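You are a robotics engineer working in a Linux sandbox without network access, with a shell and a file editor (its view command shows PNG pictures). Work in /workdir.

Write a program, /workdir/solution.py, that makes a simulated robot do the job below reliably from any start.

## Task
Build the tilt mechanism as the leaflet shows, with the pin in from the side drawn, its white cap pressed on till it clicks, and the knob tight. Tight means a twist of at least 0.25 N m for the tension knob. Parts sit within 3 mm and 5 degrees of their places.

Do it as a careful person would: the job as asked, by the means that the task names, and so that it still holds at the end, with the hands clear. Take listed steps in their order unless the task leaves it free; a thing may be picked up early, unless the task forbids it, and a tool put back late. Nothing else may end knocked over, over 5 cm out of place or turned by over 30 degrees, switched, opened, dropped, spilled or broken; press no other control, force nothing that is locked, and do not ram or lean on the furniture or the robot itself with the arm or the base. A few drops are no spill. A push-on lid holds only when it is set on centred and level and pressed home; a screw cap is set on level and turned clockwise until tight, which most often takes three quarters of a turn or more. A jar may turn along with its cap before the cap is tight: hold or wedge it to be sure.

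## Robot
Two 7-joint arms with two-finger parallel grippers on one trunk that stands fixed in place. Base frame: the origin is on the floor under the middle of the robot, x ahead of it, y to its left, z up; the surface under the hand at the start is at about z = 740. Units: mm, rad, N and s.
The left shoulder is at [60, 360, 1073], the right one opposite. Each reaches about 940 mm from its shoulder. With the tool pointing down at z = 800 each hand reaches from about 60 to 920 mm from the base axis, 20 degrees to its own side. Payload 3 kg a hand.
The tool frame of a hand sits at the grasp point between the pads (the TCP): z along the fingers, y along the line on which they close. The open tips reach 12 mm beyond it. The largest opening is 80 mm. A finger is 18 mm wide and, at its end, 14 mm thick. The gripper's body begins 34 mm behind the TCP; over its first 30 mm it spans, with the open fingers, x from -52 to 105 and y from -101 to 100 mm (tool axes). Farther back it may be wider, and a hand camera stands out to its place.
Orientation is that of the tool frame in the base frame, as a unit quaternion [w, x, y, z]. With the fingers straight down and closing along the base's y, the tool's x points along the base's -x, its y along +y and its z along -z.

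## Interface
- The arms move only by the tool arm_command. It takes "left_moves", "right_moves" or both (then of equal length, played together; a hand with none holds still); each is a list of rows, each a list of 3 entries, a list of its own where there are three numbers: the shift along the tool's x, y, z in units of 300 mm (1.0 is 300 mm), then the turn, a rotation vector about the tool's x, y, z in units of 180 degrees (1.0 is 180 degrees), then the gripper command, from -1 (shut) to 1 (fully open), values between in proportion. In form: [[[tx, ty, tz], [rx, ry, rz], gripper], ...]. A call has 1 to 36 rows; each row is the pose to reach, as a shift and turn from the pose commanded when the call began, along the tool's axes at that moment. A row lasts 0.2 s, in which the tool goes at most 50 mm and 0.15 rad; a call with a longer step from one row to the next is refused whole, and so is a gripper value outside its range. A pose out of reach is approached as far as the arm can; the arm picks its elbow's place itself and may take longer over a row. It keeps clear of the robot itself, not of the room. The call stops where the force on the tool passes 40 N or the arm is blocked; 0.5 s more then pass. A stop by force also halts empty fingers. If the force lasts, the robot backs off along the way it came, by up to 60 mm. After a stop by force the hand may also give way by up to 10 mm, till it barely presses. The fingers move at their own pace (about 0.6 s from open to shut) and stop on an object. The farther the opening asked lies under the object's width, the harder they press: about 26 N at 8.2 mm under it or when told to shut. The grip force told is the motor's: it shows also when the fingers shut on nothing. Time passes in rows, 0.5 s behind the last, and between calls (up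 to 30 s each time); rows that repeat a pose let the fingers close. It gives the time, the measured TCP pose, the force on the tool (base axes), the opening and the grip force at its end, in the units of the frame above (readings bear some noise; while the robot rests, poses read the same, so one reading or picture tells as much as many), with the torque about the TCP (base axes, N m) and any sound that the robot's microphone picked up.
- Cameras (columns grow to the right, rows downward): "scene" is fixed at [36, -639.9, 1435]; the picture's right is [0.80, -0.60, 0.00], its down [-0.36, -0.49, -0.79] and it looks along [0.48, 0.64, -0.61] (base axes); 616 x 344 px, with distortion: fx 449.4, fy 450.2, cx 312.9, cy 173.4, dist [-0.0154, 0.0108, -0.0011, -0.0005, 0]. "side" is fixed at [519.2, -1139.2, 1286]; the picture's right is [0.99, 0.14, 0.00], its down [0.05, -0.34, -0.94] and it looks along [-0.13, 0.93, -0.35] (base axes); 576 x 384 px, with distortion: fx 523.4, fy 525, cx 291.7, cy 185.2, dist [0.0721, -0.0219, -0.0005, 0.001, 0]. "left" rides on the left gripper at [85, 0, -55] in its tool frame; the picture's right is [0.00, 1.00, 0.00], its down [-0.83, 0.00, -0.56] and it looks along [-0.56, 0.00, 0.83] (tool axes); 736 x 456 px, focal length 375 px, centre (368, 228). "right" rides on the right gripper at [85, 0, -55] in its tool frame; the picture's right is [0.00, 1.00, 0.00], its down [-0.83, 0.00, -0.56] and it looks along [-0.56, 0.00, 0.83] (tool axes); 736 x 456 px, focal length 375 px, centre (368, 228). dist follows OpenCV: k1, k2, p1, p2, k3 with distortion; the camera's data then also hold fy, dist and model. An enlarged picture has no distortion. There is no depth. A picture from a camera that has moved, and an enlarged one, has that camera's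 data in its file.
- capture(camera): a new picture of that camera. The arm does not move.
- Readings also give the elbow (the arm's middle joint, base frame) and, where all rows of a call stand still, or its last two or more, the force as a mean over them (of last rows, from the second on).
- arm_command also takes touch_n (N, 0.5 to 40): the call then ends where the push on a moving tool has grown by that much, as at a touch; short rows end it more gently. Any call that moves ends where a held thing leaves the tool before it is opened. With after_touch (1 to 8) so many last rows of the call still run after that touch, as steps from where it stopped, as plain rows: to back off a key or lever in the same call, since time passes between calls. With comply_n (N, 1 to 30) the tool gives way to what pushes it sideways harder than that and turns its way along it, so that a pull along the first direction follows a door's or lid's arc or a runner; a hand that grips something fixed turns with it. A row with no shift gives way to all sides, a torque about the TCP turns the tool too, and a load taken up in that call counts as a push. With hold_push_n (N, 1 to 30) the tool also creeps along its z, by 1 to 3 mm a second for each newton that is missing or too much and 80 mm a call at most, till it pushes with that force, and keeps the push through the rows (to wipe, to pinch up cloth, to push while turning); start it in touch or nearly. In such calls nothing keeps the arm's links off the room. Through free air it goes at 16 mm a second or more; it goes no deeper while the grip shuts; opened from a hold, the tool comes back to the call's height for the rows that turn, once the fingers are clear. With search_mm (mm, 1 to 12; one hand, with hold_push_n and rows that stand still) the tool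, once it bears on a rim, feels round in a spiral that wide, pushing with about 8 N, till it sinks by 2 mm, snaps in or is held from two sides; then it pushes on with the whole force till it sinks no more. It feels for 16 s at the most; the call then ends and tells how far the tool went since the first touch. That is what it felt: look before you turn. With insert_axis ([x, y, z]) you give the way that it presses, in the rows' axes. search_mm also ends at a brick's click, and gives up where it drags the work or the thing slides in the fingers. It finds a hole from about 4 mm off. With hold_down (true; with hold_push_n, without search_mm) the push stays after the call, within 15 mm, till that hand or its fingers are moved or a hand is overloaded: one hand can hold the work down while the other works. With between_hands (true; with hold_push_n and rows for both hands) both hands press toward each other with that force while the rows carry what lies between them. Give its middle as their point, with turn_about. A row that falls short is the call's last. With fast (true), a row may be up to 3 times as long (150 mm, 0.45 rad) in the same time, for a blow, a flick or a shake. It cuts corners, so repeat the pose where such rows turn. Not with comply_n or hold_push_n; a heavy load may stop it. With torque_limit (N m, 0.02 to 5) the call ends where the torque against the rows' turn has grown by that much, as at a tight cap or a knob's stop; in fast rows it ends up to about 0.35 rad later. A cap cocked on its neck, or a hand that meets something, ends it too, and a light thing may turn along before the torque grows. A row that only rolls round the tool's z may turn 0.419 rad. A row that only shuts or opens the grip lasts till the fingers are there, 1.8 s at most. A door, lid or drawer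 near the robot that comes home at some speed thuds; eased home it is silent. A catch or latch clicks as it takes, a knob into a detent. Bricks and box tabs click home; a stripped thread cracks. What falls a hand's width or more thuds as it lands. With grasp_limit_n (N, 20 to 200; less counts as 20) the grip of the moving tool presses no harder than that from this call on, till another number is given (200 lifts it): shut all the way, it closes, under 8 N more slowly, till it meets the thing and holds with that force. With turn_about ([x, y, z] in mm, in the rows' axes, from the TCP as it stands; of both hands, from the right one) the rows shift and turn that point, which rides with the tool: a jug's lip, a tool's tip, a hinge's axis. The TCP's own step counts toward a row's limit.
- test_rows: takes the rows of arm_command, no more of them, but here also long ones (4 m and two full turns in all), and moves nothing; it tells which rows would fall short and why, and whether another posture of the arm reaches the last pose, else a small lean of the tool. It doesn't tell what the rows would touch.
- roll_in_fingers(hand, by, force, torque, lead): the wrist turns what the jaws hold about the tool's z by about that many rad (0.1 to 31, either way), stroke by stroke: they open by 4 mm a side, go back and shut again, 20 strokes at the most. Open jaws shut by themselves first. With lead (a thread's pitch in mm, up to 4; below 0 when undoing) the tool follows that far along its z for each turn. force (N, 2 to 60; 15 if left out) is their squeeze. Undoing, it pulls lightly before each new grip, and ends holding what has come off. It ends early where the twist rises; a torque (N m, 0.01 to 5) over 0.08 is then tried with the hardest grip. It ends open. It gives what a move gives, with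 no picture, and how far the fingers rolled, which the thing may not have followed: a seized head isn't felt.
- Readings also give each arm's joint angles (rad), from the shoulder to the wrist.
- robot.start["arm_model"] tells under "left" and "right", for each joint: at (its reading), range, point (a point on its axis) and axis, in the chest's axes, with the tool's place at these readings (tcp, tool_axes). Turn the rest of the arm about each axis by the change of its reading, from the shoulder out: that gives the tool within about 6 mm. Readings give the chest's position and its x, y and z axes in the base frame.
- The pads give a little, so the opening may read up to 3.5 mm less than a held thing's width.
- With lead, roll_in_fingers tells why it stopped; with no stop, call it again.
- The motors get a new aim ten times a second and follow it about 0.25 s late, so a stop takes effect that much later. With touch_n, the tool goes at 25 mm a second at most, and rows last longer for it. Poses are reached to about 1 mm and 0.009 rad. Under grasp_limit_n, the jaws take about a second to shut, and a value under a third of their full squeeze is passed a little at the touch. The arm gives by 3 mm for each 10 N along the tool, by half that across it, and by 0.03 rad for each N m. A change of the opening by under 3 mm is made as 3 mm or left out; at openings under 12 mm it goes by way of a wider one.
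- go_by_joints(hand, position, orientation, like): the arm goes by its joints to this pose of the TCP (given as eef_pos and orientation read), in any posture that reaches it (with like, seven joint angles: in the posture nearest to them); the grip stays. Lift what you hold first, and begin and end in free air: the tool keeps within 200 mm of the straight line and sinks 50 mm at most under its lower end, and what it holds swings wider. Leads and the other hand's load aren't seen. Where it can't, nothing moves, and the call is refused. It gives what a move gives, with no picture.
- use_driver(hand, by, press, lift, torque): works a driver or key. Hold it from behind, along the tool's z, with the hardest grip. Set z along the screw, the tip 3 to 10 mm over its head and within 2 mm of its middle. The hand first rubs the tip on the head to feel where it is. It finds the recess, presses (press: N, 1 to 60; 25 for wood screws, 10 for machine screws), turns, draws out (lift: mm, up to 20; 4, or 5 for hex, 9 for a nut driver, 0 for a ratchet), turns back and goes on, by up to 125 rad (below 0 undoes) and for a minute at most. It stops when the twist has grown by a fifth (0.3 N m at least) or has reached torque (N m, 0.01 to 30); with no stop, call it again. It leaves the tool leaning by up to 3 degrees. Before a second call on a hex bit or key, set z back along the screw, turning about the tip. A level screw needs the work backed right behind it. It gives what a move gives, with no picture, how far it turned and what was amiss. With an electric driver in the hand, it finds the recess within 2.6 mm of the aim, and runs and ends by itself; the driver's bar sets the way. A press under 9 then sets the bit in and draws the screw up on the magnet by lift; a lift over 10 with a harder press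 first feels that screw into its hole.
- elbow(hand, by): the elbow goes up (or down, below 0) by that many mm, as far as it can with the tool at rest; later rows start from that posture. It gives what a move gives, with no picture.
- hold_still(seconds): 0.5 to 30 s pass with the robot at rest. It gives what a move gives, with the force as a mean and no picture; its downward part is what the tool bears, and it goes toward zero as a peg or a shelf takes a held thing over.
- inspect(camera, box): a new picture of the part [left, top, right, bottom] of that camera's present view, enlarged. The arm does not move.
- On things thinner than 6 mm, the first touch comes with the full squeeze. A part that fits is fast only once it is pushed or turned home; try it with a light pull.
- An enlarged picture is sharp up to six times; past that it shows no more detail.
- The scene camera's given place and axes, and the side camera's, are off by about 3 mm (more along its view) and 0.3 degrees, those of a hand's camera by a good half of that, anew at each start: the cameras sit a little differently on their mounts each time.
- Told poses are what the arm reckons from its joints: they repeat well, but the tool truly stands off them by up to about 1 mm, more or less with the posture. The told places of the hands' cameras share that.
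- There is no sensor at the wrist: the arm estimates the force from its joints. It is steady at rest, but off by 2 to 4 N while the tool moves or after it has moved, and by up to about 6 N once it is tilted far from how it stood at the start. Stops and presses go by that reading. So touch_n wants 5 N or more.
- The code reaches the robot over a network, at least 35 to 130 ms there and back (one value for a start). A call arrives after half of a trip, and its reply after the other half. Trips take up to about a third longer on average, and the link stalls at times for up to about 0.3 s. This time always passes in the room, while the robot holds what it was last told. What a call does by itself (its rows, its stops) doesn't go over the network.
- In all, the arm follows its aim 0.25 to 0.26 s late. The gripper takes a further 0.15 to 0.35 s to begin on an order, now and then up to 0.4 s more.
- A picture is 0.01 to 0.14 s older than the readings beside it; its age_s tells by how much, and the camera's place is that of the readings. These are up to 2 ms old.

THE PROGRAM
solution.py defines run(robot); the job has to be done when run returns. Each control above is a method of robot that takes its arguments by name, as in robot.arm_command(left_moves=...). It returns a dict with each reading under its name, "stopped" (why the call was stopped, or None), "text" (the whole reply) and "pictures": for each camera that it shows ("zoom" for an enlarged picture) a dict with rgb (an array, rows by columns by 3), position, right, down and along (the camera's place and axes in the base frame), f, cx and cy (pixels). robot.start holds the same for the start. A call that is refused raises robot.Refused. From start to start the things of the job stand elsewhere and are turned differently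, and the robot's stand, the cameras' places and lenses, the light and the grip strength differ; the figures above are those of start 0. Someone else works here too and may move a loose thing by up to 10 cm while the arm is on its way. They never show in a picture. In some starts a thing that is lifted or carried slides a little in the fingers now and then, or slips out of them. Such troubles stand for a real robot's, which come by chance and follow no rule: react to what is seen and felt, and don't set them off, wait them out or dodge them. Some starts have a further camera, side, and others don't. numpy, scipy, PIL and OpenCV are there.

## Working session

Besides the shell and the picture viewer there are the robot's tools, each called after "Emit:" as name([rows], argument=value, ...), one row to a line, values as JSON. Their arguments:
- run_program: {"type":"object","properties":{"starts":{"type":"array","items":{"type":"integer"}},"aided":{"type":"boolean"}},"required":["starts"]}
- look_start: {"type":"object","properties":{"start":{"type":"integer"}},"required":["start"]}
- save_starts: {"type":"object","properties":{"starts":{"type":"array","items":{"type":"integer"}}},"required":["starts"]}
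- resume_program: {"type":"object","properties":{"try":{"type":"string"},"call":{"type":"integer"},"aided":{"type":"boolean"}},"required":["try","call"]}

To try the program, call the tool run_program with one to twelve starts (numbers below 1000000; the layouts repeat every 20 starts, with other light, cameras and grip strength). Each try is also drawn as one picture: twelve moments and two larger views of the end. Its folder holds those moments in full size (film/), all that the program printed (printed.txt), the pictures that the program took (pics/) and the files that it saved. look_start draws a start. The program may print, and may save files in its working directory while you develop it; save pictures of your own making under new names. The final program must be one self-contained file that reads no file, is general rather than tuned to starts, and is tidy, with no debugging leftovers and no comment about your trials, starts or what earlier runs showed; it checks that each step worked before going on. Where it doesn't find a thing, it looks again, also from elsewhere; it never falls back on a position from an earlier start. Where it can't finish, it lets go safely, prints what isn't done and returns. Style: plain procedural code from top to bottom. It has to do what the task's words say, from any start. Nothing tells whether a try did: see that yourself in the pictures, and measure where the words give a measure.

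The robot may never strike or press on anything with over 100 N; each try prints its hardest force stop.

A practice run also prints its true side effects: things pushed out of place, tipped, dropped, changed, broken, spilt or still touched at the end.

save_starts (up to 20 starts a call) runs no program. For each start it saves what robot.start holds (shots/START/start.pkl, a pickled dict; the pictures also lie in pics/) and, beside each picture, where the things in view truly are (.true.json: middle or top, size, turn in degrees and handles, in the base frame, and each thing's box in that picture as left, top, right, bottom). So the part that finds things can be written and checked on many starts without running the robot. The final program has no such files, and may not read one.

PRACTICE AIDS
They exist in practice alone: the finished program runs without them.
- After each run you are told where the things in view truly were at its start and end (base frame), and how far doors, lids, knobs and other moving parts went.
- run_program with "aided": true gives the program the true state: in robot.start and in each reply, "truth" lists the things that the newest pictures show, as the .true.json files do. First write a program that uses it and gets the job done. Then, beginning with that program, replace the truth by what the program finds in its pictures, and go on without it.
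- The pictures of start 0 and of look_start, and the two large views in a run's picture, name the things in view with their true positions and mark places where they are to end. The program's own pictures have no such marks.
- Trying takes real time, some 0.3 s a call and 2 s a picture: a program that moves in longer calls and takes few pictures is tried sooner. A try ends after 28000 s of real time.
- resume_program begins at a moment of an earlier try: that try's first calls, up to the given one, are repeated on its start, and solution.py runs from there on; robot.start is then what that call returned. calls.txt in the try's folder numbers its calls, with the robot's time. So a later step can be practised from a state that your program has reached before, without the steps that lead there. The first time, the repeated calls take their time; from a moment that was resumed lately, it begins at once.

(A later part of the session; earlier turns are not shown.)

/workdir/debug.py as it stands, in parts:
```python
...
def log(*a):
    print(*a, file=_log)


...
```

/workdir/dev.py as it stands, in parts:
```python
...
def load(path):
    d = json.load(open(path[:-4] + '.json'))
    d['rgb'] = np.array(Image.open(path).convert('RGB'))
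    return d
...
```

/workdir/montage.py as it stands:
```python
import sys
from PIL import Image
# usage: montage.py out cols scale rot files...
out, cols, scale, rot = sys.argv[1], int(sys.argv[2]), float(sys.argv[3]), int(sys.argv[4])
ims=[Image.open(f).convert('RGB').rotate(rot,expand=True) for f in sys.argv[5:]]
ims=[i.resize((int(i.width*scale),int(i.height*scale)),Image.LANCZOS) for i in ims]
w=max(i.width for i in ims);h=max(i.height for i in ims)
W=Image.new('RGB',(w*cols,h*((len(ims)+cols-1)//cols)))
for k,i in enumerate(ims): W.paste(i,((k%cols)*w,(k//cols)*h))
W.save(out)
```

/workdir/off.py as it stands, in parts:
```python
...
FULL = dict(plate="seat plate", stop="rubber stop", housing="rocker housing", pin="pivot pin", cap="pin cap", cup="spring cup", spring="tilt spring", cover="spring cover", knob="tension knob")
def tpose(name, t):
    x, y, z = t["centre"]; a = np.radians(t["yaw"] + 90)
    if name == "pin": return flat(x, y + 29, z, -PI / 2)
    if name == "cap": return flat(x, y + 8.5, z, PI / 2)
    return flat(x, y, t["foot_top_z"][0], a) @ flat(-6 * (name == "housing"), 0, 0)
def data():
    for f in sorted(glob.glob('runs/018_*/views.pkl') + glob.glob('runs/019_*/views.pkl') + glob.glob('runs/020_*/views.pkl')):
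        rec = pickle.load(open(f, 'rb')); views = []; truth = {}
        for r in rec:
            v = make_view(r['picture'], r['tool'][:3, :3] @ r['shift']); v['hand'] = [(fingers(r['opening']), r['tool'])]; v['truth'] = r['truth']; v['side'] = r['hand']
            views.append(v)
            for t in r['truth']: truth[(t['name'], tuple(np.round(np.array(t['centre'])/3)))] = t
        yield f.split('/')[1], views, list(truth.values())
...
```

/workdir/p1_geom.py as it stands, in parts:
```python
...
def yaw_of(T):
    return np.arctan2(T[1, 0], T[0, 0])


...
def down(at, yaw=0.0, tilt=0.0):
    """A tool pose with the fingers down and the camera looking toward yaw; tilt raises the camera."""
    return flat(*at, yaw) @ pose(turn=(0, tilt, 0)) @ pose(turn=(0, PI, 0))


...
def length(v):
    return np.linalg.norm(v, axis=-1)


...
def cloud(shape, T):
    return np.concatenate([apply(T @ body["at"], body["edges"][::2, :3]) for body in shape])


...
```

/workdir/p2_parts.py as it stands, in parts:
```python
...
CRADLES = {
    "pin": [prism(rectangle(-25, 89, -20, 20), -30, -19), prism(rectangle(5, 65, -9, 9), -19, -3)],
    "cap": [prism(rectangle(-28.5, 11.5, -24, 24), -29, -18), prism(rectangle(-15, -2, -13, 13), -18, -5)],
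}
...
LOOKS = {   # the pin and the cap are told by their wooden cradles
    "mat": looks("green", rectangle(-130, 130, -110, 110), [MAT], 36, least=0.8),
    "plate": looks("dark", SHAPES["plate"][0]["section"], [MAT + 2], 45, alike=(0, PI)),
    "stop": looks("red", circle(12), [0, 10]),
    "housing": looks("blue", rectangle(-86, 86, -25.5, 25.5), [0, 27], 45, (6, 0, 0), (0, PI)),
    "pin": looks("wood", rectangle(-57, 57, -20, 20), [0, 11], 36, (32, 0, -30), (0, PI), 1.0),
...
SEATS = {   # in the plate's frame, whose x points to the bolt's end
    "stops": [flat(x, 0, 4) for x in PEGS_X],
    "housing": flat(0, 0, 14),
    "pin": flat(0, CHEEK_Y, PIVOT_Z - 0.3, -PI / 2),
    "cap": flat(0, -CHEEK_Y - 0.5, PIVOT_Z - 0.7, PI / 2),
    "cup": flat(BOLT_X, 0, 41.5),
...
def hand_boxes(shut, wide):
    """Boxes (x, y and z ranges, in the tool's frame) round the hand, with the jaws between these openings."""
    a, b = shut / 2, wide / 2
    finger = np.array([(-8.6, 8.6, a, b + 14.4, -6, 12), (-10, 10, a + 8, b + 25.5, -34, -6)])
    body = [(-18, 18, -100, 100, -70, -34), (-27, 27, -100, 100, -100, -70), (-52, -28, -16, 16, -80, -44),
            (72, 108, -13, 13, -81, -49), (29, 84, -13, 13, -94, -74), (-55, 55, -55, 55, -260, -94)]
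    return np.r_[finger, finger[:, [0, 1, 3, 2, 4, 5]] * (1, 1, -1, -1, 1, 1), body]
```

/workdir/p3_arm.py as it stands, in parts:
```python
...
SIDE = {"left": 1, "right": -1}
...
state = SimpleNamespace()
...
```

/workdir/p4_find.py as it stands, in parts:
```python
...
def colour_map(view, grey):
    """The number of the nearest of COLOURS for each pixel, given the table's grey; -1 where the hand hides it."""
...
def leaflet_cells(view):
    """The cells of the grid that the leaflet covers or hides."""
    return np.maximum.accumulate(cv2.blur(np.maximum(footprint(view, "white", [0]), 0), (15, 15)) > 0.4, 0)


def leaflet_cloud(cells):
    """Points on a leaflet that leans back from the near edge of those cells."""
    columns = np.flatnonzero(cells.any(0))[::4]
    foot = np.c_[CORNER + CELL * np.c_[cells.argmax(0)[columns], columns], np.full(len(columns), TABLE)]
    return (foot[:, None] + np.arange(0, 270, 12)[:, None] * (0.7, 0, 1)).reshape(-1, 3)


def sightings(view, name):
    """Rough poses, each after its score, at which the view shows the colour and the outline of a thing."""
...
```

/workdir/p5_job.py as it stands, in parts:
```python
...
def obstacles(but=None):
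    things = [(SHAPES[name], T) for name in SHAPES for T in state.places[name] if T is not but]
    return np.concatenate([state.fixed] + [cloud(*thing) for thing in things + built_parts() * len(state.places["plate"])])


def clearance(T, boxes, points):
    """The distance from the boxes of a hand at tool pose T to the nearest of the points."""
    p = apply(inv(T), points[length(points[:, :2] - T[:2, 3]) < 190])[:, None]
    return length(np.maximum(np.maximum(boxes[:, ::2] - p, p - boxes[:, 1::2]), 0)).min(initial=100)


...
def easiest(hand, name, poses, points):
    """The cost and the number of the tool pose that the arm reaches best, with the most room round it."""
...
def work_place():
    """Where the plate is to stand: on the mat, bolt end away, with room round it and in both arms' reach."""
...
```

```bash
cd /workdir; cat > lg.sh <<'E'
#!/bin/bash
# lg.sh RUN [from-pattern] [n] : short log
f=$(ls -d /workdir/runs/$1*)/log.txt
awk -v p="${2:-=====}" 'index($0,p){s=1} s' $f | sed -e 's/  */ /g; s/\[ /[/g; s/np.float64//; s/{.grasp_limit_n.: \([0-9]*\)}/G\1/; s/{.touch_n.: \([0-9]*\)}/T\1/; s/the force on the tool changed by as much as was asked.*/TOUCH/; s/ q \[[^]]*\] Ey [-0-9]*//; s/ Mz [-0-9.]*//' | cut -c1-${W:-170} | head -${3:-100}
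E
chmod +x lg.sh; ./lg.sh 023 ===== 150
```

```text
===== the first rubber stop after call 48
 plan stop ('left', (4.26), array([481.16, 186.97, 738.97]), 'gap 42.1', 'tilt 0.18')
 [49 t=50] l 1 [615.9 78.9 866.2] yaw 0 F [0.6 0.4 0.4] o 79.9 g 0.0 
 [50 t=52] l 9 [481.2 186.6 866.8] yaw -60 F [0.1 -1. -0.7] o 79.9 g 0.0 
 see 001 l stop 0.91 at [481.7 186.51 739.4 ] yaw -0.0 moved [0.53 -0.46 0.42 -0.1 -0.03 -0. ] 
 plan stop ('left', (4.33), array([481.7 , 186.51, 739.4 ]), 'gap 43.1', 'tilt 0.18')
 [53 t=55] l 2 [481.2 186.6 866.9] yaw -60 F [-0.2 -1.2 -0.7] o 38.3 g 0.1 G200 
 [54 t=59] l 5 [482.1 186.8 782.2] yaw -75 F [0.5 -0.8 -0.5] o 38.3 g 0.0 T12 
 see 002 l stop 0.91 at [481.7 186.78 739.04] yaw -0.0 moved [0. 0.27 -0.36 -0.04 -0.01 -0. ] 
 [56 t=61] l 3 [481.9 186.9 754.6] yaw -75 F [-0.2 -1.3 0.7] o 38.3 g 0.0 T8 
 [57 t=62] l 2 [481.8 186.9 754.6] yaw -75 F [-0.1 -1.4 0.7] o 28.1 g 0.0 G200 
 [58 t=63] l 2 [481.8 186.9 754.7] yaw -75 F [0. -1.2 0.7] o 21.4 g 18.8 G20 
 [59 t=64] l 3 [481.9 187.5 868.1] yaw -75 F [0.5 -0.2 -0.6] o 21.1 g 18.9 
 [60 t=67] l 11 [708.5 78.6 868.2] yaw 0 F [1. -0.5 0.9] o 21.1 g 18.6 
 see 003 l plate 0.79 at [629.76 77.99 742.33] yaw 0.4 moved [-0.19 -1. -0.35 -0.23 -0.26 0.14] 
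 see 004 l stop 0.94 at [707.62 79.67 852.89] yaw 75.1 moved [0.9 1.29 0.35 0.47 -0.76 -0. ] [77.87 1.17 110.56 0.78 -0.47 74.73]
 [63 t=68] l 1 [709.7 77.8 868.2] yaw 1 F [1.1 0. 0.7] o 21.1 g 19.2 T12 
 [64 t=72] l 5 [709.8 77.8 783.1] yaw 1 F [0. -0.8 0.4] o 21.1 g 18.7 T12 
 see 005 l plate 0.83 at [629.63 78.84 742.49] yaw 0.3 moved [-0.13 0.85 0.16 -0.09 -0.04 -0.11] 
 see 006 l stop 0.87 at [709.12 77.9 768.54] yaw 75.6 moved [-0.69 -0.36 0.76 -0.42 -0.03 0. ] [79.48 -1.31 26.05 -0.27 -0.37 75.37]
 [67 t=74] l 1 [709.9 79. 773.4] yaw 0 F [-0.4 -0.1 0.9] o 21.1 g 19.2 T12 
 [68 t=74] l 1 [709.9 79.1 773.2] yaw 0 F [-0.4 -0.4 0.7] o 21.1 g 18.9 T12 
 [69 t=76] l 2 [709.6 79.1 768.2] yaw 0 F [-1.7 0.5 0.5] o 21.1 g 18.8 T8 stopped in row 2 (left hand): TOUCH
 [70 t=76] l 1 [708.9 79.3 780.8] yaw 0 F [-1.7 -0.3 -0.2] o 21.1 g 18.3 
 see 007 l plate 0.83 at [629.44 79.08 742.68] yaw 0.3 moved [-0.19 0.24 0.2 -0.07 -0.04 0.02] 
 see 008 l stop 0.94 at [708.3 79.33 766.81] yaw 75.2 moved [-0.06 -0.14 0.57 0.76 0.18 -0. ] [78.86 -0.14 24.13 0.4 0.33 74.88]
 [73 t=78] l 1 [708.8 79.5 772.8] yaw 1 F [-0.9 0.4 -0.3] o 21.1 g 18.5 T12 
 [74 t=79] l 2 [708.9 79.6 760.9] yaw 1 F [-1.4 0.5 3. ] o 22.4 g 22.7 T8 
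 [75 t=80] l 2 [709.1 79.1 760.2] yaw 0 F [-1.2 -0.4 3.1] o 34.3 g 0.2 G200 
 [76 t=81] l 3 [708.3 79.3 814.5] yaw 0 F [0.2 -0.4 -0.1] o 34.3 g 0.0 
 see 009 l plate 0.78 at [629.15 78.91 741.94] yaw 0.3 moved [-0.29 -0.16 -0.74 -0.06 -0.09 0.01] 
 see 010 l stop 1.00 at [708.39 79.18 746.91] yaw 75.5 moved [-0.07 -0.26 0.97 -0.14 0.04 -0. ] [79.24 -0.14 4.97 -0.14 -0.06 75.23]
===== the second rubber stop after call 78
 plan stop ('left', (3.27), array([497.02, 98.25, 738.83]), 'gap 18.0', 'tilt 0.00')
 [79 t=83] l 2 [708.2 79.8 866. ] yaw 0 F [-0.6 -0.9 1.4] o 79.9 g 0.1 
 [80 t=85] l 6 [496.2 97.4 866.3] yaw -15 F [-0.5 -1.5 -0.3] o 79.9 g 0.1 
 see 011 l stop 0.92 at [497.82 98.77 739.36] yaw -0.0 moved [0.8 0.53 0.53 -0.04 -0.04 -0. ] 
 plan stop ('left', (3.12), array([497.82, 98.77, 739.36]), 'gap 17.1', 'tilt 0.00')
 [83 t=87] l 2 [496.5 97.5 866. ] yaw -15 F [-0.4 -1.5 -0.5] o 38.0 g 0.0 G200 
 [84 t=91] l 5 [497.6 98.3 782.3] yaw -15 F [-0.1 -1.1 -0.5] o 38.0 g 0.1 T12 
 see 012 l stop 0.96 at [497.22 98.65 739.64] yaw -0.0 moved [-0.61 -0.12 0.28 -0.02 -0.05 -0. ] 
 [86 t=93] l 3 [497.7 98.3 754.9] yaw -15 F [0. -0.6 -0.1] o 38.0 g 0.1 T8 
 [87 t=95] l 2 [497.8 98.3 754.9] yaw -15 F [-0.7 -0.6 -0.4] o 27.7 g 0.0 G200 
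 [88 t=97] l 2 [497.8 98.3 754.9] yaw -15 F [-0.6 -0.6 -0.4] o 21.1 g 18.7 G20 
 [89 t=98] l 3 [497.2 98.5 867.7] yaw -15 F [0.9 0. -0.3] o 21.1 g 19.1 
 [90 t=100] l 9 [562.6 78.1 866.8] yaw -74 F [1. -1.2 0.3] o 21.1 g 19.0 
 see 013 l plate 0.86 at [630.52 77.97 742.89] yaw 0.3 moved [1.36 -0.95 0.95 -0.08 -0.15 -0.02] 
 see 014 l stop 0.95 at [563.05 77.98 851.9 ] yaw -59.4 moved [0.84 -0.01 0.36 -0.41 0.22 0. ] [-67.47 0.33 109.01 -0.49 0.19 -59.69]
 [93 t=101] l 1 [563.5 77.5 867.1] yaw -75 F [0.7 -1. 0.6] o 21.1 g 18.5 T12 
 [94 t=105] l 5 [564.2 78. 782.6] yaw -75 F [0. -0.2 0.7] o 21.1 g 18.9 T12 
 see 015 l plate 0.72 at [629.79 78.24 743.28] yaw 0.3 moved [-0.72 0.27 0.39 -0.04 -0.03 -0.02] 
 see 016 l stop 0.93 at [564.26 77.79 767.95] yaw -59.8 moved [-0.09 -0.52 0.25 -0.08 0.02 -0. ] [-65.53 -0.16 24.67 0.03 0.05 -60.08]
 [97 t=107] l 1 [564.2 77.9 773.7] yaw -75 F [-0.4 -0.4 1.5] o 21.1 g 18.7 T12 
 [98 t=108] l 2 [563.3 78.2 761.7] yaw -75 F [-0.2 -0.2 1.7] o 22.4 g 23.4 T8 stopped in row 2 (left hand): TOUCH
 [99 t=109] l 2 [563.2 78.2 761.7] yaw -75 F [-0.1 -0.1 1.6] o 34.6 g 0.0 G200 
 [100 t=110] l 3 [563.7 78.9 817.8] yaw -75 F [-0.3 -0.9 -0.6] o 34.6 g 0.0 
 see 017 l plate 0.85 at [630.1 77.84 742.71] yaw 0.2 moved [0.31 -0.39 -0.57 -0.11 -0.06 -0.02] 
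 see 018 l stop 0.94 at [563.79 77.68 746.75] yaw -59.8 moved [-0.25 -0.22 0.05 -0.1 -0.07 -0. ] [-66.32 0.11 4.05 -0.13 -0.01 -60.06]
===== the housing after call 102
 plan housing ('left', (2.86), array([538.21, 460.95, 738.75]), 'gap 20.3', 'tilt 0.00')
 [103 t=112] l 2 [563.5 78.6 866.4] yaw -75 F [0.4 0. 0. ] o 79.9 g 0.1 
 [104 t=115] l 10 [583.3 460.4 866.1] yaw -112 F [0.6 -1.7 -0.3] o 79.9 g 0.0 
 see 019 l housing 0.75 [0.75, 0.48] at [537.68 459.74 738.65] yaw 179.3 moved [0.52 1.21 -0.1 0.02 -0.13 0.18] 
 plan housing ('left', (2.8), array([537.68, 459.74, 738.65]), 'gap 20.5', 'tilt 0.00')
 [107 t=117] l 2 [583.2 460.4 866. ] yaw -112 F [0.5 -1.6 -0.4] o 51.2 g 0.0 G200 
 [108 t=120] l 3 [581.9 459.4 820.8] yaw -112 F [0.9 -0.7 1. ] o 51.2 g 0.1 T12 
 see 020 l housing 0.72 at [538.41 459.77 739.3 ] yaw 179.4 moved [-0.73 -0.04 0.65 0.11 0.05 0.04] 
 [110 t=122] l 3 [583.4 459.3 793.7] yaw -112 F [0.5 -1.2 1.2] o 51.2 g 0.0 T8 
 [111 t=123] l 2 [583.4 459.3 793.7] yaw -112 F [0.4 -1.1 1. ] o 40.9 g 0.0 G200 
 [112 t=125] l 2 [583.3 459.4 793.7] yaw -112 F [0.5 -1.2 0.9] o 37.6 g 17.6 G20 
 [113 t=126] l 2 [583.3 459.5 793.7] yaw -112 F [0.3 -1. 2.3] o 37.3 g 33.7 G200 
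 [114 t=128] l 3 [583.8 459.1 906.6] yaw -112 F [0.6 -0.8 -4.7] o 37.0 g 34.9 
 [115 t=131] l 14 [585.1 245.6 906.2] yaw -11 F [0.4 0.5 -4.5] o 37.0 g 35.2 
 [116 t=134] l 11 [585.5 77.3 906.1] yaw 69 F [1.3 0.5 -4. ] o 37.0 g 34.8 
 see 021 l plate 0.52 at [628.91 79. 742.32] yaw 0.2 moved [-1.19 1.16 -0.38 0.09 0.15 -0.03] 
 see 022 l plate 0.52 at [628.95 78.95 742.73] yaw 0.3 moved [-1.15 1.11 0.02 0.09 0.12 0.04] 
!!!!! SETBACK the plate is not where it was
 [119 t=136] r 2 [540.4 -240.7 1050. ] yaw -0 F [0.4 0.3 -0.3] o 79.9 g 0.0 G200 
 [120 t=137] l 4 [585.1 77.2 1059.8] yaw 69 F [0.8 -0.5 -4.3] o 37.0 g 35.0 
 [121 t=138] r 1 [540.6 -240.9 1060.3] yaw -0 F [-0.2 1.2 -1.6] o 79.9 g 0.0 
 [122 t=140] l 10 [620.4 190.2 1060. ] yaw 1 F [1. 1.8 -4.2] o 36.6 g 34.8 
 [122 t=140] r 10 [620.2 -190. 1059.6] yaw -0 F [1.3 0.7 0.2] o 79.9 g 0.1 
 see 023 l cover 0.17 at [557.24 37.85 739.17] yaw -0.0 moved [2.24 -2.15 -0.83 0.04 -0.17 -0. ] 
 see 024 l knob 0.13 [0.12, 0.13, 0.13] at [556.19 42.33 739.7 ] yaw 17.7 moved [1.19 -0.67 -0.3 -0.2 0.07 17.67] 
 see 025 l cover 0.12 at [551.4 131.6 739.98] yaw -0.0 moved [-0.6 -1.4 -0.02 0.04 -0.07 -0. ] 
 see 026 l knob 0.21 [0.16, 0.21, 0.15] at [554.44 128.82 741. ] yaw 17.2 moved [2.44 -4.18 1. 0.08 -0.08 17.21] 
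 see 027 r plate 0.87 [0.87, 0.74] at [630.38 78.41 742.84] yaw 0.1 moved [3.38 2.41 -0.16 0.07 0.03 0.05] 
 [130 t=146] l 5 [449.9 190.5 1060.4] yaw -0 F [-0.5 0.5 -4.1] o 36.6 g 34.7 
 [130 t=146] r 5 [450.8 -189.6 1060.6] yaw -0 F [-0.3 -0.2 1.4] o 79.9 g 0.1 
 see 028 l knob 0.09 [0.07, 0.09, 0.06] at [544.04 308.44 740.36] yaw 19.7 moved [1.04 1.44 0.36 0.02 -0.03 19.71] 
 see 029 l cover 0.06 at [542.77 307.28 739.87] yaw 0.0 moved [-3.23 0.28 -0.13 0.01 -0.02 0. ] 
 [135 t=150] l 7 [690. 229.8 1059.7] yaw -0 F [-0.4 0.9 -4.2] o 36.6 g 34.9 
 [135 t=150] r 7 [689.8 -229.8 1060.6] yaw 0 F [0. 1.1 -0.9] o 79.9 g 0.0 
 see 030 l cover 0.08 at [858.95 336.67 740.08] yaw -0.0 moved [0.95 -0.33 0.08 0.04 -0.03 -0. ] 
 see 031 l cup 0.21 at [1044.28 677.34 739.26] yaw 0.0 moved [0.28 1.34 -0.74 -0.06 -0.06 -0. ] 
 [140 t=153] l 5 [540.1 320.3 1059.7] yaw 0 F [0.1 0.5 -4.9] o 36.6 g 35.2 
 [140 t=153] r 5 [539.1 -319.8 1060.3] yaw -0 F [2.5 1.4 -0.2] o 79.9 g 0.0 
 see 032 l knob 0.24 [0.24, 0.2, 0.2] at [742.97 -49.12 737.95] yaw 2.9 moved [1.97 0.88 -2.05 0.15 0.14 2.86] 
 [144 t=157] l 5 [380.6 290.3 1059.7] yaw 0 F [0.9 1.7 -4.2] o 36.6 g 35.0 
 [144 t=157] r 5 [379.8 -289. 1060.1] yaw -0 F [1.4 1.9 0.5] o 79.9 g 0.0 
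 see 033 l knob 0.08 [0.07, 0.07, 0.08] at [464.26 201.12 739.18] yaw 40.0 moved [-0.74 2.12 -0.82 -0.02 0.02 39.98] 
 see 034 l cover 0.06 at [466.43 200.38 739.72] yaw -0.0 moved [-1.57 1.38 -0.28 -0.04 0.03 0. ] 
 see 035 l knob 0.09 [0.07, 0.09, 0.07] at [473.81 406.41 740.66] yaw 15.9 moved [-0.19 0.41 0.66 0.01 -0.02 15.95] 
 see 036 l cover 0.04 at [477.41 406.71 739.71] yaw 0.0 moved [0.41 0.71 -0.29 0.01 -0.01 0. ] 
 [151 t=161] l 9 [679.9 129.1 1059.6] yaw 0 F [0.7 1.3 -3.3] o 36.6 g 34.8 
 [151 t=161] r 9 [679.3 -129.4 1059.7] yaw -0 F [1.9 1. 0.2] o 79.9 g 0.0 
 [154 t=165] l 4 [529.4 130.3 1060.1] yaw -0 F [0.3 -0.6 -4.8] o 36.6 g 35.0 
 [154 t=165] r 4 [531.2 -130.4 1059.4] yaw 0 F [0.1 -0.6 -0.2] o 79.9 g 0.0 
 see 037 l cover 0.05 at [700.03 258.56 739.73] yaw 0.0 moved [-1.97 -0.44 -0.27 -0.01 0. 0. ] 
 see 038 l knob 0.11 [0.07, 0.11, 0.1] at [700.02 258.12 741.07] yaw 25.5 moved [4.02 2.12 1.07 -0.06 0.04 25.47] 
 [159 t=169] l 10 [585. 78.2 906.7] yaw 68 F [-1.2 0.1 -3.5] o 36.3 g 33.5 
 see 039 l plate 0.52 at [629.01 78.62 742.68] yaw 0.1 moved [-1.37 0.21 -0.16 0. 0.09 0.05] 
 see 040 l plate 0.54 at [629.1 78.97 742.77] yaw 0.2 moved [-1.28 0.56 -0.07 0.07 0.06 0.12] 
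!!!!! SETBACK the plate is not where it was
 [162 t=171] r 2 [530.4 -130.3 1060.2] yaw 0 F [0.5 -0.6 0.3] o 79.9 g 0.1 G200 
 [163 t=172] l 4 [584.1 78.3 1060.1] yaw 69 F [1.1 -0.8 -4.9] o 36.3 g 33.0 
 [164 t=175] l 10 [620.3 190. 1060.4] yaw -0 F [0.4 1.1 -4.2] o 36.0 g 32.6 
 [164 t=175] r 10 [620.5 -190.1 1059.7] yaw 0 F [1.5 0.8 0.7] o 79.9 g 0.0 
 see 041 l cover 0.12 at [554.78 38.52 741.12] yaw -0.0 moved [2.78 -1.48 1.12 -0.02 0.02 -0. ] 
 see 042 l knob 0.08 [0.08, 0.07, 0.06] at [708.48 289.45 740.41] yaw -5.4 moved [3.48 0.45 0.41 0.13 -0.03 -5.4 ] 
 see 043 l knob 0.16 [0.11, 0.16, 0.12] at [556.7 42.68 740.27] yaw 17.9 moved [4.7 -0.32 0.27 0.01 -0.01 17.88] 
 see 044 l cover 0.07 at [706.57 287.55 739.2 ] yaw 0.0 moved [-1.43 -1.45 -0.8 -0.05 -0.02 0. ] 
 see 045 r plate 0.88 [0.88, 0.74] at [630.19 78.04 742.89] yaw 0.1 moved [0.19 2.04 -0.11 0.04 0.05 0.07] 
 [172 t=180] l 5 [450.1 190.3 1059.2] yaw -0 F [0.4 -0.2 -4.5] o 36.0 g 32.3 
 [172 t=180] r 5 [449.9 -189.9 1059.9] yaw 0 F [1.6 0.4 1.1] o 79.9 g 0.0 
 [175 t=184] l 7 [689.4 228.8 1060.6] yaw -0 F [1.2 0.4 -5.1] o 36.0 g 32.6 
 [175 t=184] r 7 [689.1 -230.2 1060.6] yaw -0 F [0.1 -1.1 0.8] o 79.9 g 0.0 
 see 046 l knob 0.11 [0.11, 0.11, 0.09] at [850.04 330.95 741.3 ] yaw 19.2 moved [1.04 2.95 1.3 0.07 -0.03 19.18] 
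 see 047 l cover 0.09 at [848.6 330.84 739.63] yaw -0.0 moved [-3.4 2.84 -0.37 -0.02 0.01 -0. ] 
 [180 t=188] l 5 [540.8 320.2 1058.9] yaw 0 F [0.4 0.6 -4.6] o 36.0 g 32.7 
 [180 t=188] r 5 [540.9 -320.3 1059.6] yaw -0 F [1.6 -1.7 0.8] o 79.9 g 0.0 
 see 048 l cap 0.34 [0.26, 0.26, 0.34, 0.26] at [545.17 -45.57 768.05] yaw -49.0 moved [-15.03 4.4 -0.95 0.08 0. 171.03] 
 see 049 l knob 0.11 [0.1, 0.09, 0.11] at [641.42 232.72 742.55] yaw 38.3 moved [2.42 0.72 -0.45 -0. 0.07 38.33] 
 see 050 l cover 0.08 at [633.52 234.7 743.8 ] yaw -0.0 moved [-2.48 2.7 0.8 0.01 -0.05 -0. ] 
 [186 t=192] l 5 [380.4 290.2 1060.1] yaw 0 F [0.1 0.9 -3.9] o 36.0 g 32.2 
 [186 t=192] r 5 [380.2 -290.7 1059.9] yaw -0 F [0. 1.8 0.6] o 79.9 g 0.1 
 see 051 l knob 0.10 [0.05, 0.1, 0.06] at [468.06 383.7 740.41] yaw 25.5 moved [-2.94 4.7 0.41 0.05 0. 25.48] 
 see 052 l knob 0.17 [0.13, 0.11, 0.17] at [411.59 434.88 738.3 ] yaw 47.8 moved [-2.41 -4.12 -1.7 -0.04 -0.03 47.77] 
 see 053 l cover 0.11 at [415.56 445.59 741.55] yaw -0.0 moved [1.56 3.59 1.55 -0.03 -0.02 -0. ] 
 see 054 l cover 0.06 at [472.46 388.1 740.3 ] yaw 0.0 moved [-1.54 6.1 0.3 0.11 0.02 0. ] 
 [193 t=197] l 9 [679.1 129. 1061.5] yaw 0 F [0.2 0.1 -4.8] o 36.0 g 32.2 
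 [193 t=197] r 9 [678.8 -130.8 1060.2] yaw -0 F [1.1 1.8 1.7] o 79.9 g 0.0 
 see 055 l cover 0.07 at [763.79 231.53 742.99] yaw -0.0 moved [-1.21 2.53 -0.01 0. 0.01 -0. ] 
 see 056 l knob 0.10 [0.1, 0.1, 0.07] at [766.94 223.51 742.68] yaw 19.9 moved [1.94 0.51 -0.32 0. 0.02 19.94] 
 [198 t=201] l 4 [530.6 129.9 1059.7] yaw 0 F [-0.4 0.3 -4.2] o 36.0 g 32.1 
 [198 t=201] r 4 [530.6 -130.3 1059.4] yaw -0 F [0.2 -0.6 0.8] o 79.9 g 0.0 
 see 057 l housing 0.21 [0.21, 0.18] at [603.8 223.95 746.04] yaw 12.8 moved [0.43 -0.54 3.04 -0.08 -0.02 -3.23] 
 [202 t=206] l 10 [585.7 77.1 906.7] yaw 68 F [0.2 0. -3.3] o 36.0 g 32.0 
 see 058 l plate 0.53 at [629.16 78.93 742.72] yaw 0.2 moved [-1.03 0.89 -0.17 0.09 0.07 0.11] 
 see 059 l plate 0.50 at [629.2 78.78 742.55] yaw 0.2 moved [-0.98 0.74 -0.34 0.06 0.1 0.11] 
```

```bash
cd /workdir && python montage.py /tmp/m.png 2 0.9 0 runs/023_start62/fit_0{20,21,39,58,10,18}.jpg
```

```text
(no output)
```

View /tmp/m.png

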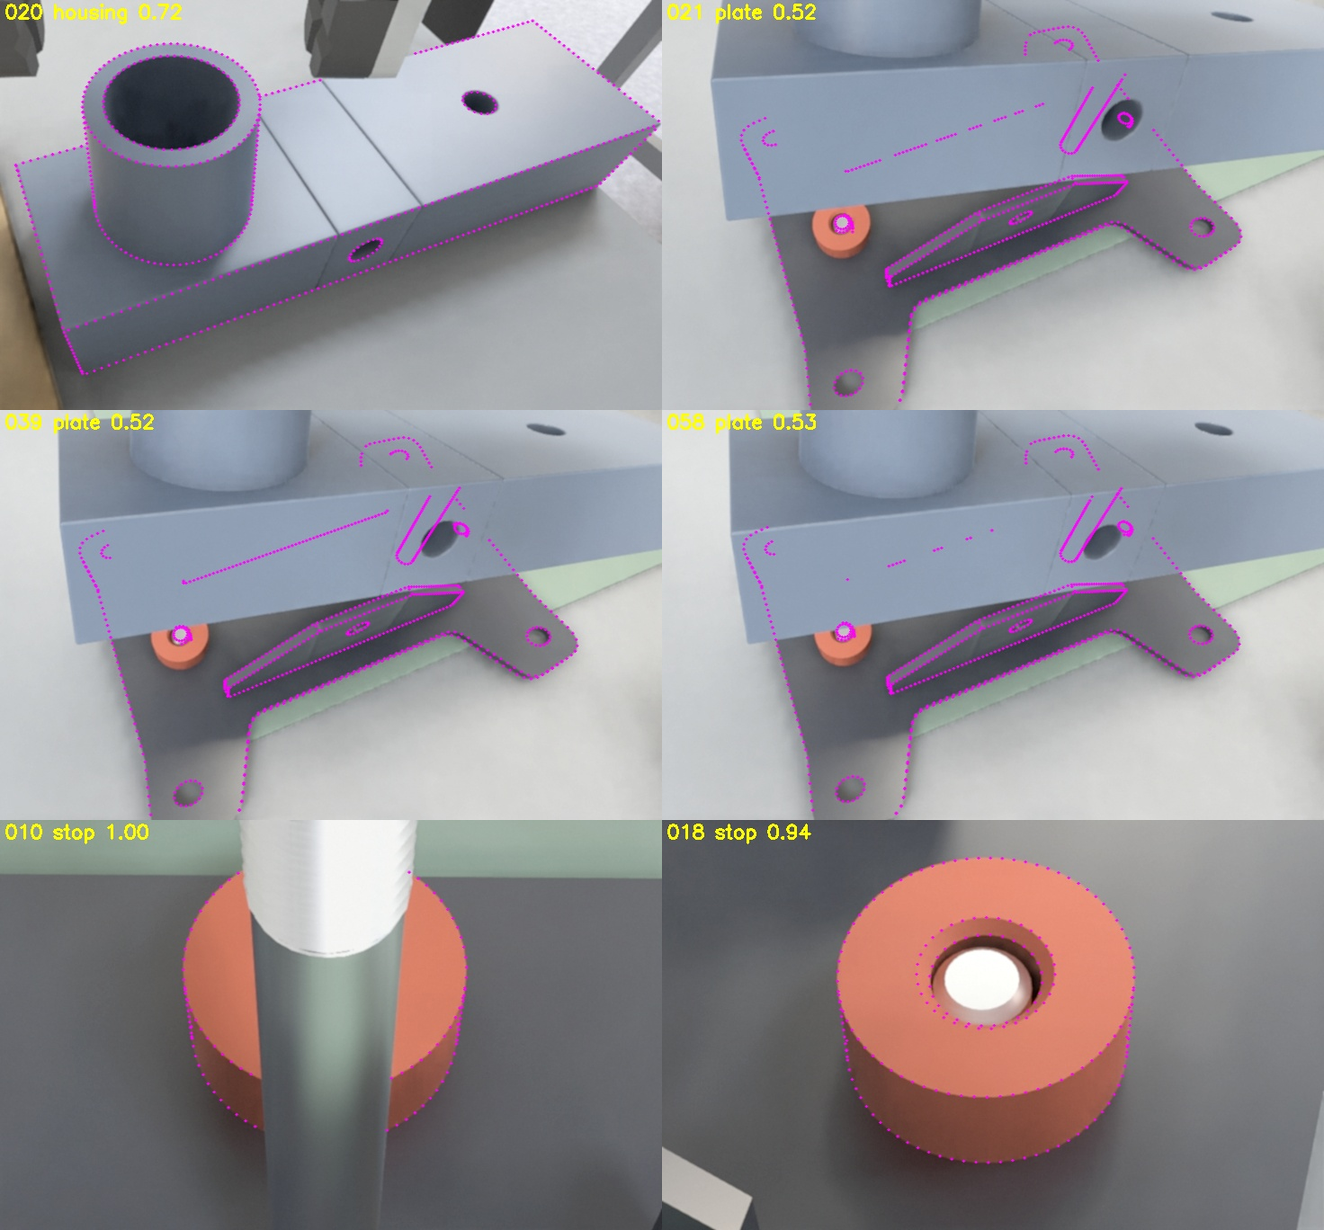

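```bash
cd /workdir && cat t11.py; head -c 1500 shots/3/pics/*scene.true.json; ls shots/3 shots/3/pics
```

```text
from off import *
import dev, re
src0 = open('p1_geom.py').read()
fs = sorted(glob.glob('runs/021_start62/pics/*zoom.png'))
V = [make_view(dev.load(f)) for f in fs]
cases = [('plate',0,flat(726,154.4,742.4,np.radians(-131.2))),('plate',0,flat(726,154.4,742.4,np.radians(48.8))),('housing',3,flat(538.2,461,739,np.radians(179.2))),('pin',4,flat(645,481.8,768,-PI/2)),
 ('spring',10,flat(660,-127.4,740,np.radians(154))),('spring',21,flat(661,-128,740,np.radians(160))),('spring',8,flat(588,-169,740,0)),('cup',8,flat(588,-169,740,0)),('cup',9,flat(663,-136,740,0)),('cup',17,flat(661,-128,740,0)),('cap',7,flat(651,476,769,0)),('cap',5,flat(658,420,769,0))]
for cap in (1, 0.15, 0.1, 0.07):
    exec(src0.replace("max(0.03, 3 * np.median(contrast))", f"np.clip(3 * np.median(contrast), 0.03, {cap})"))
    print(cap, [(n, round(fit([V[k]], SHAPES[n], T, [3,3,1.5,.004,.004,.1], reach=6)[1], 2)) for n, k, T in cases])
exec(src0)
for k in (0, 26):
  for a in (-131.2, 48.8):
    T, s = fit([V[k]], SHAPES['plate'], flat(726,154.4,742.4,np.radians(a)), [3,3,1.5,.004,.004,.1], reach=6)
    print(k, a, s, fit([V[k]], SHAPES['plate'][-1:], T, [0]*6, [(SHAPES['plate'], T)], 1)[1], fit([V[k]], SHAPES['plate'][-1:], T, [.5,.5,.5,0,0,0], [(SHAPES['plate'], T)], 1)[1])
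{"time_s": 0.0, "things": [{"name": "seat plate", "centre": [585.0, 72.0, 791.0], "size": [144.0, 200.0, 96.0], "yaw": -1.0, "tilt": 0, "foot_top_z": [743.0, 839.0], "box": [273, 162, 326, 210]}, {"name": "rubber stop", "centre": [474.0, 87.0, 745.0], "size": [24.0, 24.0, 10.0], "yaw": -68.0, "tilt": 0, "foot_top_z": [740.0, 750.0], "box": [266, 192, 273, 199]}, {"name": "rubber stop", "centre": [499.0, 256.0, 745.0], "size": [24.0, 24.0, 10.0], "yaw": 161.0, "tilt": 0, "foot_top_z": [740.0, 750.0], "box": [257, 168, 264, 173]}, {"name": "rocker housing", "centre": [713.0, 360.0, 770.0], "size": [51.0, 172.0, 60.0], "yaw": -150.0, "tilt": 0, "foot_top_z": [740.0, 800.0], "box": [279, 130, 313, 155]}, {"name": "pivot pin", "centre": [594.0, 352.0, 770.0], "size": [18.0, 18.0, 86.0], "yaw": 0.0, "tilt": 90, "foot_top_z": [760.0, 780.0], "box": [268, 141, 278, 154]}, {"name": "spring cup", "centre": [594.0, -132.0, 745.0], "size": [40.0, 40.0, 11.0], "yaw": -74.0, "tilt": 0, "foot_top_z": [740.0, 751.0], "box": [319, 216, 330, 226]}, {"name": "tilt spring", "centre": [688.0, -101.0, 760.0], "size": [32.0, 32.0, 40.0], "yaw": 147.0, "tilt": 0, "foot_top_z": [740.0, 780.0], "box": [340, 199, 349, 212]}, {"name": "spring cover", "centre": [718.0, -166.0, 753.0], "size": [49.0, 49.0, 27.0], "yaw": 88.0, "tilt": 0, "foot_top_z": [740.0, 767.0], "box": [354, 208, 368, 223]}, {"name": "pin cap", "centre": [507.0, -140.0, 769.0], "size": [18.0, 18.0, 17.0], "yaw": 180.0, "tilt": 90, "foshots/3:
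pics
start.pkl

shots/3/pics:
000_left.json
000_left.png
000_left.true.json
000_right.json
000_right.png
000_right.true.json
000_scene.json
000_scene.png
000_scene.true.json
000_side.json
000_side.png
000_side.true.json
```

```bash
cd /workdir && cat > mklayouts.py <<'E'
from off import *
out = {}
st0 = pickle.load(open('shots/3/start.pkl','rb'))
for run, views, truth in data():
    vars(state).update(places={n: [] for n in LOOKS}, fixed=np.zeros((0,3)), mat_score=0, grey={}, held={}, built=[])
    for k, v in enumerate(views):
        state.grey.setdefault(v['side'], np.median(v['soft'].reshape(-1,3),0))
        v['labels'] = colour_map(v, state.grey[v['side']]); v['leaflet'] = leaflet_cells(v)
        for score, T in sightings(v, 'mat'):
            if score > state.mat_score: state.mat_score, state.places['mat'] = score, [T]
        if k < 6: state.fixed = np.r_[state.fixed, leaflet_cloud(v['leaflet'])]
    others = []
    for t in truth:
        n = [k for k, f in FULL.items() if f == t['name']]
        if not n: others.append(t); continue
        T = tpose(n[0], t)
        if not any(length((T - o)[:3,3]) < 8 for o in state.places[n[0]]):
            state.places[n[0]].append(T)
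            if n[0] in CRADLES: state.fixed = np.r_[state.fixed, cloud(CRADLES[n[0]], T)]
    out[int(run.split('start')[1]) % 20] = dict(places=state.places, fixed=state.fixed, others=others)
    print(run, {n: len(p) for n, p in state.places.items() if len(p) != 1}, sorted({t['name'] for t in others}))
pickle.dump(out, open('layouts.pkl','wb'))
E
python mklayouts.py
cat > plan.py <<'E'
"""offline planner harness"""
import pickle, copy, numpy as np
exec(compile(''.join(open(f).read() for f in ['p1_geom.py','p2_parts.py','p3_arm.py','p4_find.py','p5_job.py']), 'lib', 'exec'))
np.set_printoptions(precision=1, suppress=True, linewidth=200)
L = pickle.load(open('layouts.pkl','rb'))
def setup(k):
    vars(state).update(copy.deepcopy(L[k]), held={}, built=[], reading=pickle.load(open(f'shots/{k}/start.pkl','rb')))
E
cat > t13.py <<'E'
from plan import *
for k in sorted(L):
    setup(k)
    wp = work_place(); state.places['plate'] = [wp]; state.places['stop'] = []
    H = state.places['housing'][0]; pts = obstacles(but=H); boxes = hand_boxes(37, 37+10)
    s = f"{k:2d} plate {wp[:2,3]} H {H[:2,3]} {np.degrees(yaw_of(H)):5.0f} "
    for a in (1.57,-1.57):
        g = down((-45,0,54), a)
        s += f" | gap {clearance(H @ g, boxes, pts):4.1f} " + ' '.join(f"{easiest(h,'housing',[H @ g],pts)[0]:4.1f}+{easiest(h,'housing',[wp @ SEATS['housing'] @ g],pts)[0]:4.1f}" for h in SIDE)
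    print(s)
E
python t13.py
```

```text
018_start21 {'stop': 2} ['leaflet']
018_start22 {'stop': 2} []
018_start23 {'stop': 2} ['leaflet']
018_start24 {'stop': 2} ['leaflet']
018_start25 {'stop': 2} ['leaflet']
018_start26 {'stop': 2} ['folding rule', 'leaflet']
018_start29 {'stop': 2} ['leaflet']
019_start30 {'stop': 2} []
019_start32 {'stop': 2} ['leaflet']
019_start33 {'stop': 2} ['leaflet']
019_start34 {'stop': 2} ['leaflet']
019_start35 {'stop': 2} ['leaflet']
019_start36 {'stop': 2} ['leaflet']
019_start37 {'stop': 2} ['leaflet']
019_start38 {'stop': 2} ['leaflet']
019_start39 {'stop': 2} ['leaflet']
020_start40 {'stop': 2} ['leaflet', 'masking tape']
020_start47 {'stop': 2} []
020_start48 {'stop': 2} ['leaflet']
020_start51 {'stop': 2} ['leaflet', 'masking tape']
 0 plate [489.  40.] H [410.7 205.8]  -163  | gap 66.1  0.4+ inf  inf+ 2.0 | gap 66.0  inf+ 2.0  inf+ inf
 1 plate [588.  91.] H [690.8 362.7]   118  | gap 62.0  1.1+ inf  inf+ 2.1 | gap 61.9  0.9+ 2.0  inf+ inf
 2 plate [630.  79.] H [538.  460.9]   179  | gap 20.5  0.5+ inf  inf+ 2.2 | gap 20.5  1.1+ 2.1  inf+ inf
 3 plate [633.  40.] H [710.  364.2]   -60  | gap 62.0  0.7+ inf  inf+ 2.1 | gap 61.9  1.1+ 2.1  inf+ inf
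 4 plate [588. 103.] H [720.3 407.3]    52  | gap 72.7  inf+ inf  inf+ 2.2 | gap 71.0  0.5+ 2.1  inf+ inf
 5 plate [633.  40.] H [720.  262.5]   -48  | gap 53.1  0.9+ inf  inf+ 2.1 | gap 53.1  0.9+ 2.1  inf+ inf
 6 plate [537. -53.] H [489.2 133.6]   -15  | gap 44.4  1.3+ inf  inf+ 2.0 | gap 44.4  0.4+ 2.0  inf+ inf
 7 plate [621.  91.] H [546.2 400.9]   122  | gap 64.1  0.9+ inf  inf+ 2.2 | gap 64.1  0.6+ 2.0  inf+ inf
 8 plate [639. -11.] H [664.1 260.1]    81  | gap 48.7  1.3+ inf  inf+ 2.1 | gap 48.6  0.6+ 2.2  inf+ inf
 9 plate [591.  88.] H [585. 300.]     0  | gap 45.6  1.3+ inf  inf+ 2.2 | gap 45.6  0.4+ 2.0  inf+ inf
10 plate [642.  97.] H [783.1 426.1]    81  | gap 81.9  1.8+ inf  inf+ 2.3 | gap 73.5  0.9+ 2.0  inf+ inf
11 plate [489.  40.] H [521.1 338. ]   -91  | gap 57.7  0.4+ inf  inf+ 2.0 | gap 57.7  1.3+ 1.9  inf+ inf
12 plate [609.  73.] H [487.5 272.6]    24  | gap 94.4  inf+ inf  1.0+ 2.1 | gap 94.4  0.3+ 2.0  inf+ inf
13 plate [639.  -8.] H [704.6 258.4]    26  | gap 35.9  inf+ inf  inf+ 2.1 | gap 35.9  0.4+ 2.2  inf+ inf
14 plate [633.  40.] H [702.2 266.7]   -16  | gap 31.7  1.1+ inf  inf+ 2.1 | gap 31.7  0.6+ 2.1  inf+ inf
15 plate [591.  40.] H [430.6 201.5]    66  | gap 90.7  1.1+ inf  0.8+ 2.0 | gap 95.5  0.4+ 2.0  1.3+ inf
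16 plate [648. -29.] H [738.3 192.2]   103  | gap 75.3  1.4+ inf  inf+ 2.1 | gap 75.2  1.1+ 2.2  inf+ inf
17 plate [612.  70.] H [630.  291.1]    -1  | gap 52.1  1.2+ inf  inf+ 2.1 | gap 52.1  0.4+ 2.0  inf+ inf
18 plate [573. 121.] H [742.1 396.1]    81  | gap 87.9  1.6+ inf  inf+ 2.2 | gap 82.4  0.6+ 2.0  inf+ inf
19 plate [615.  79.] H [473.6 232. ]   -96  | gap 92.6  0.4+ inf  1.8+ 2.2 | gap 92.5  1.2+ 2.1  1.6+ inf
```

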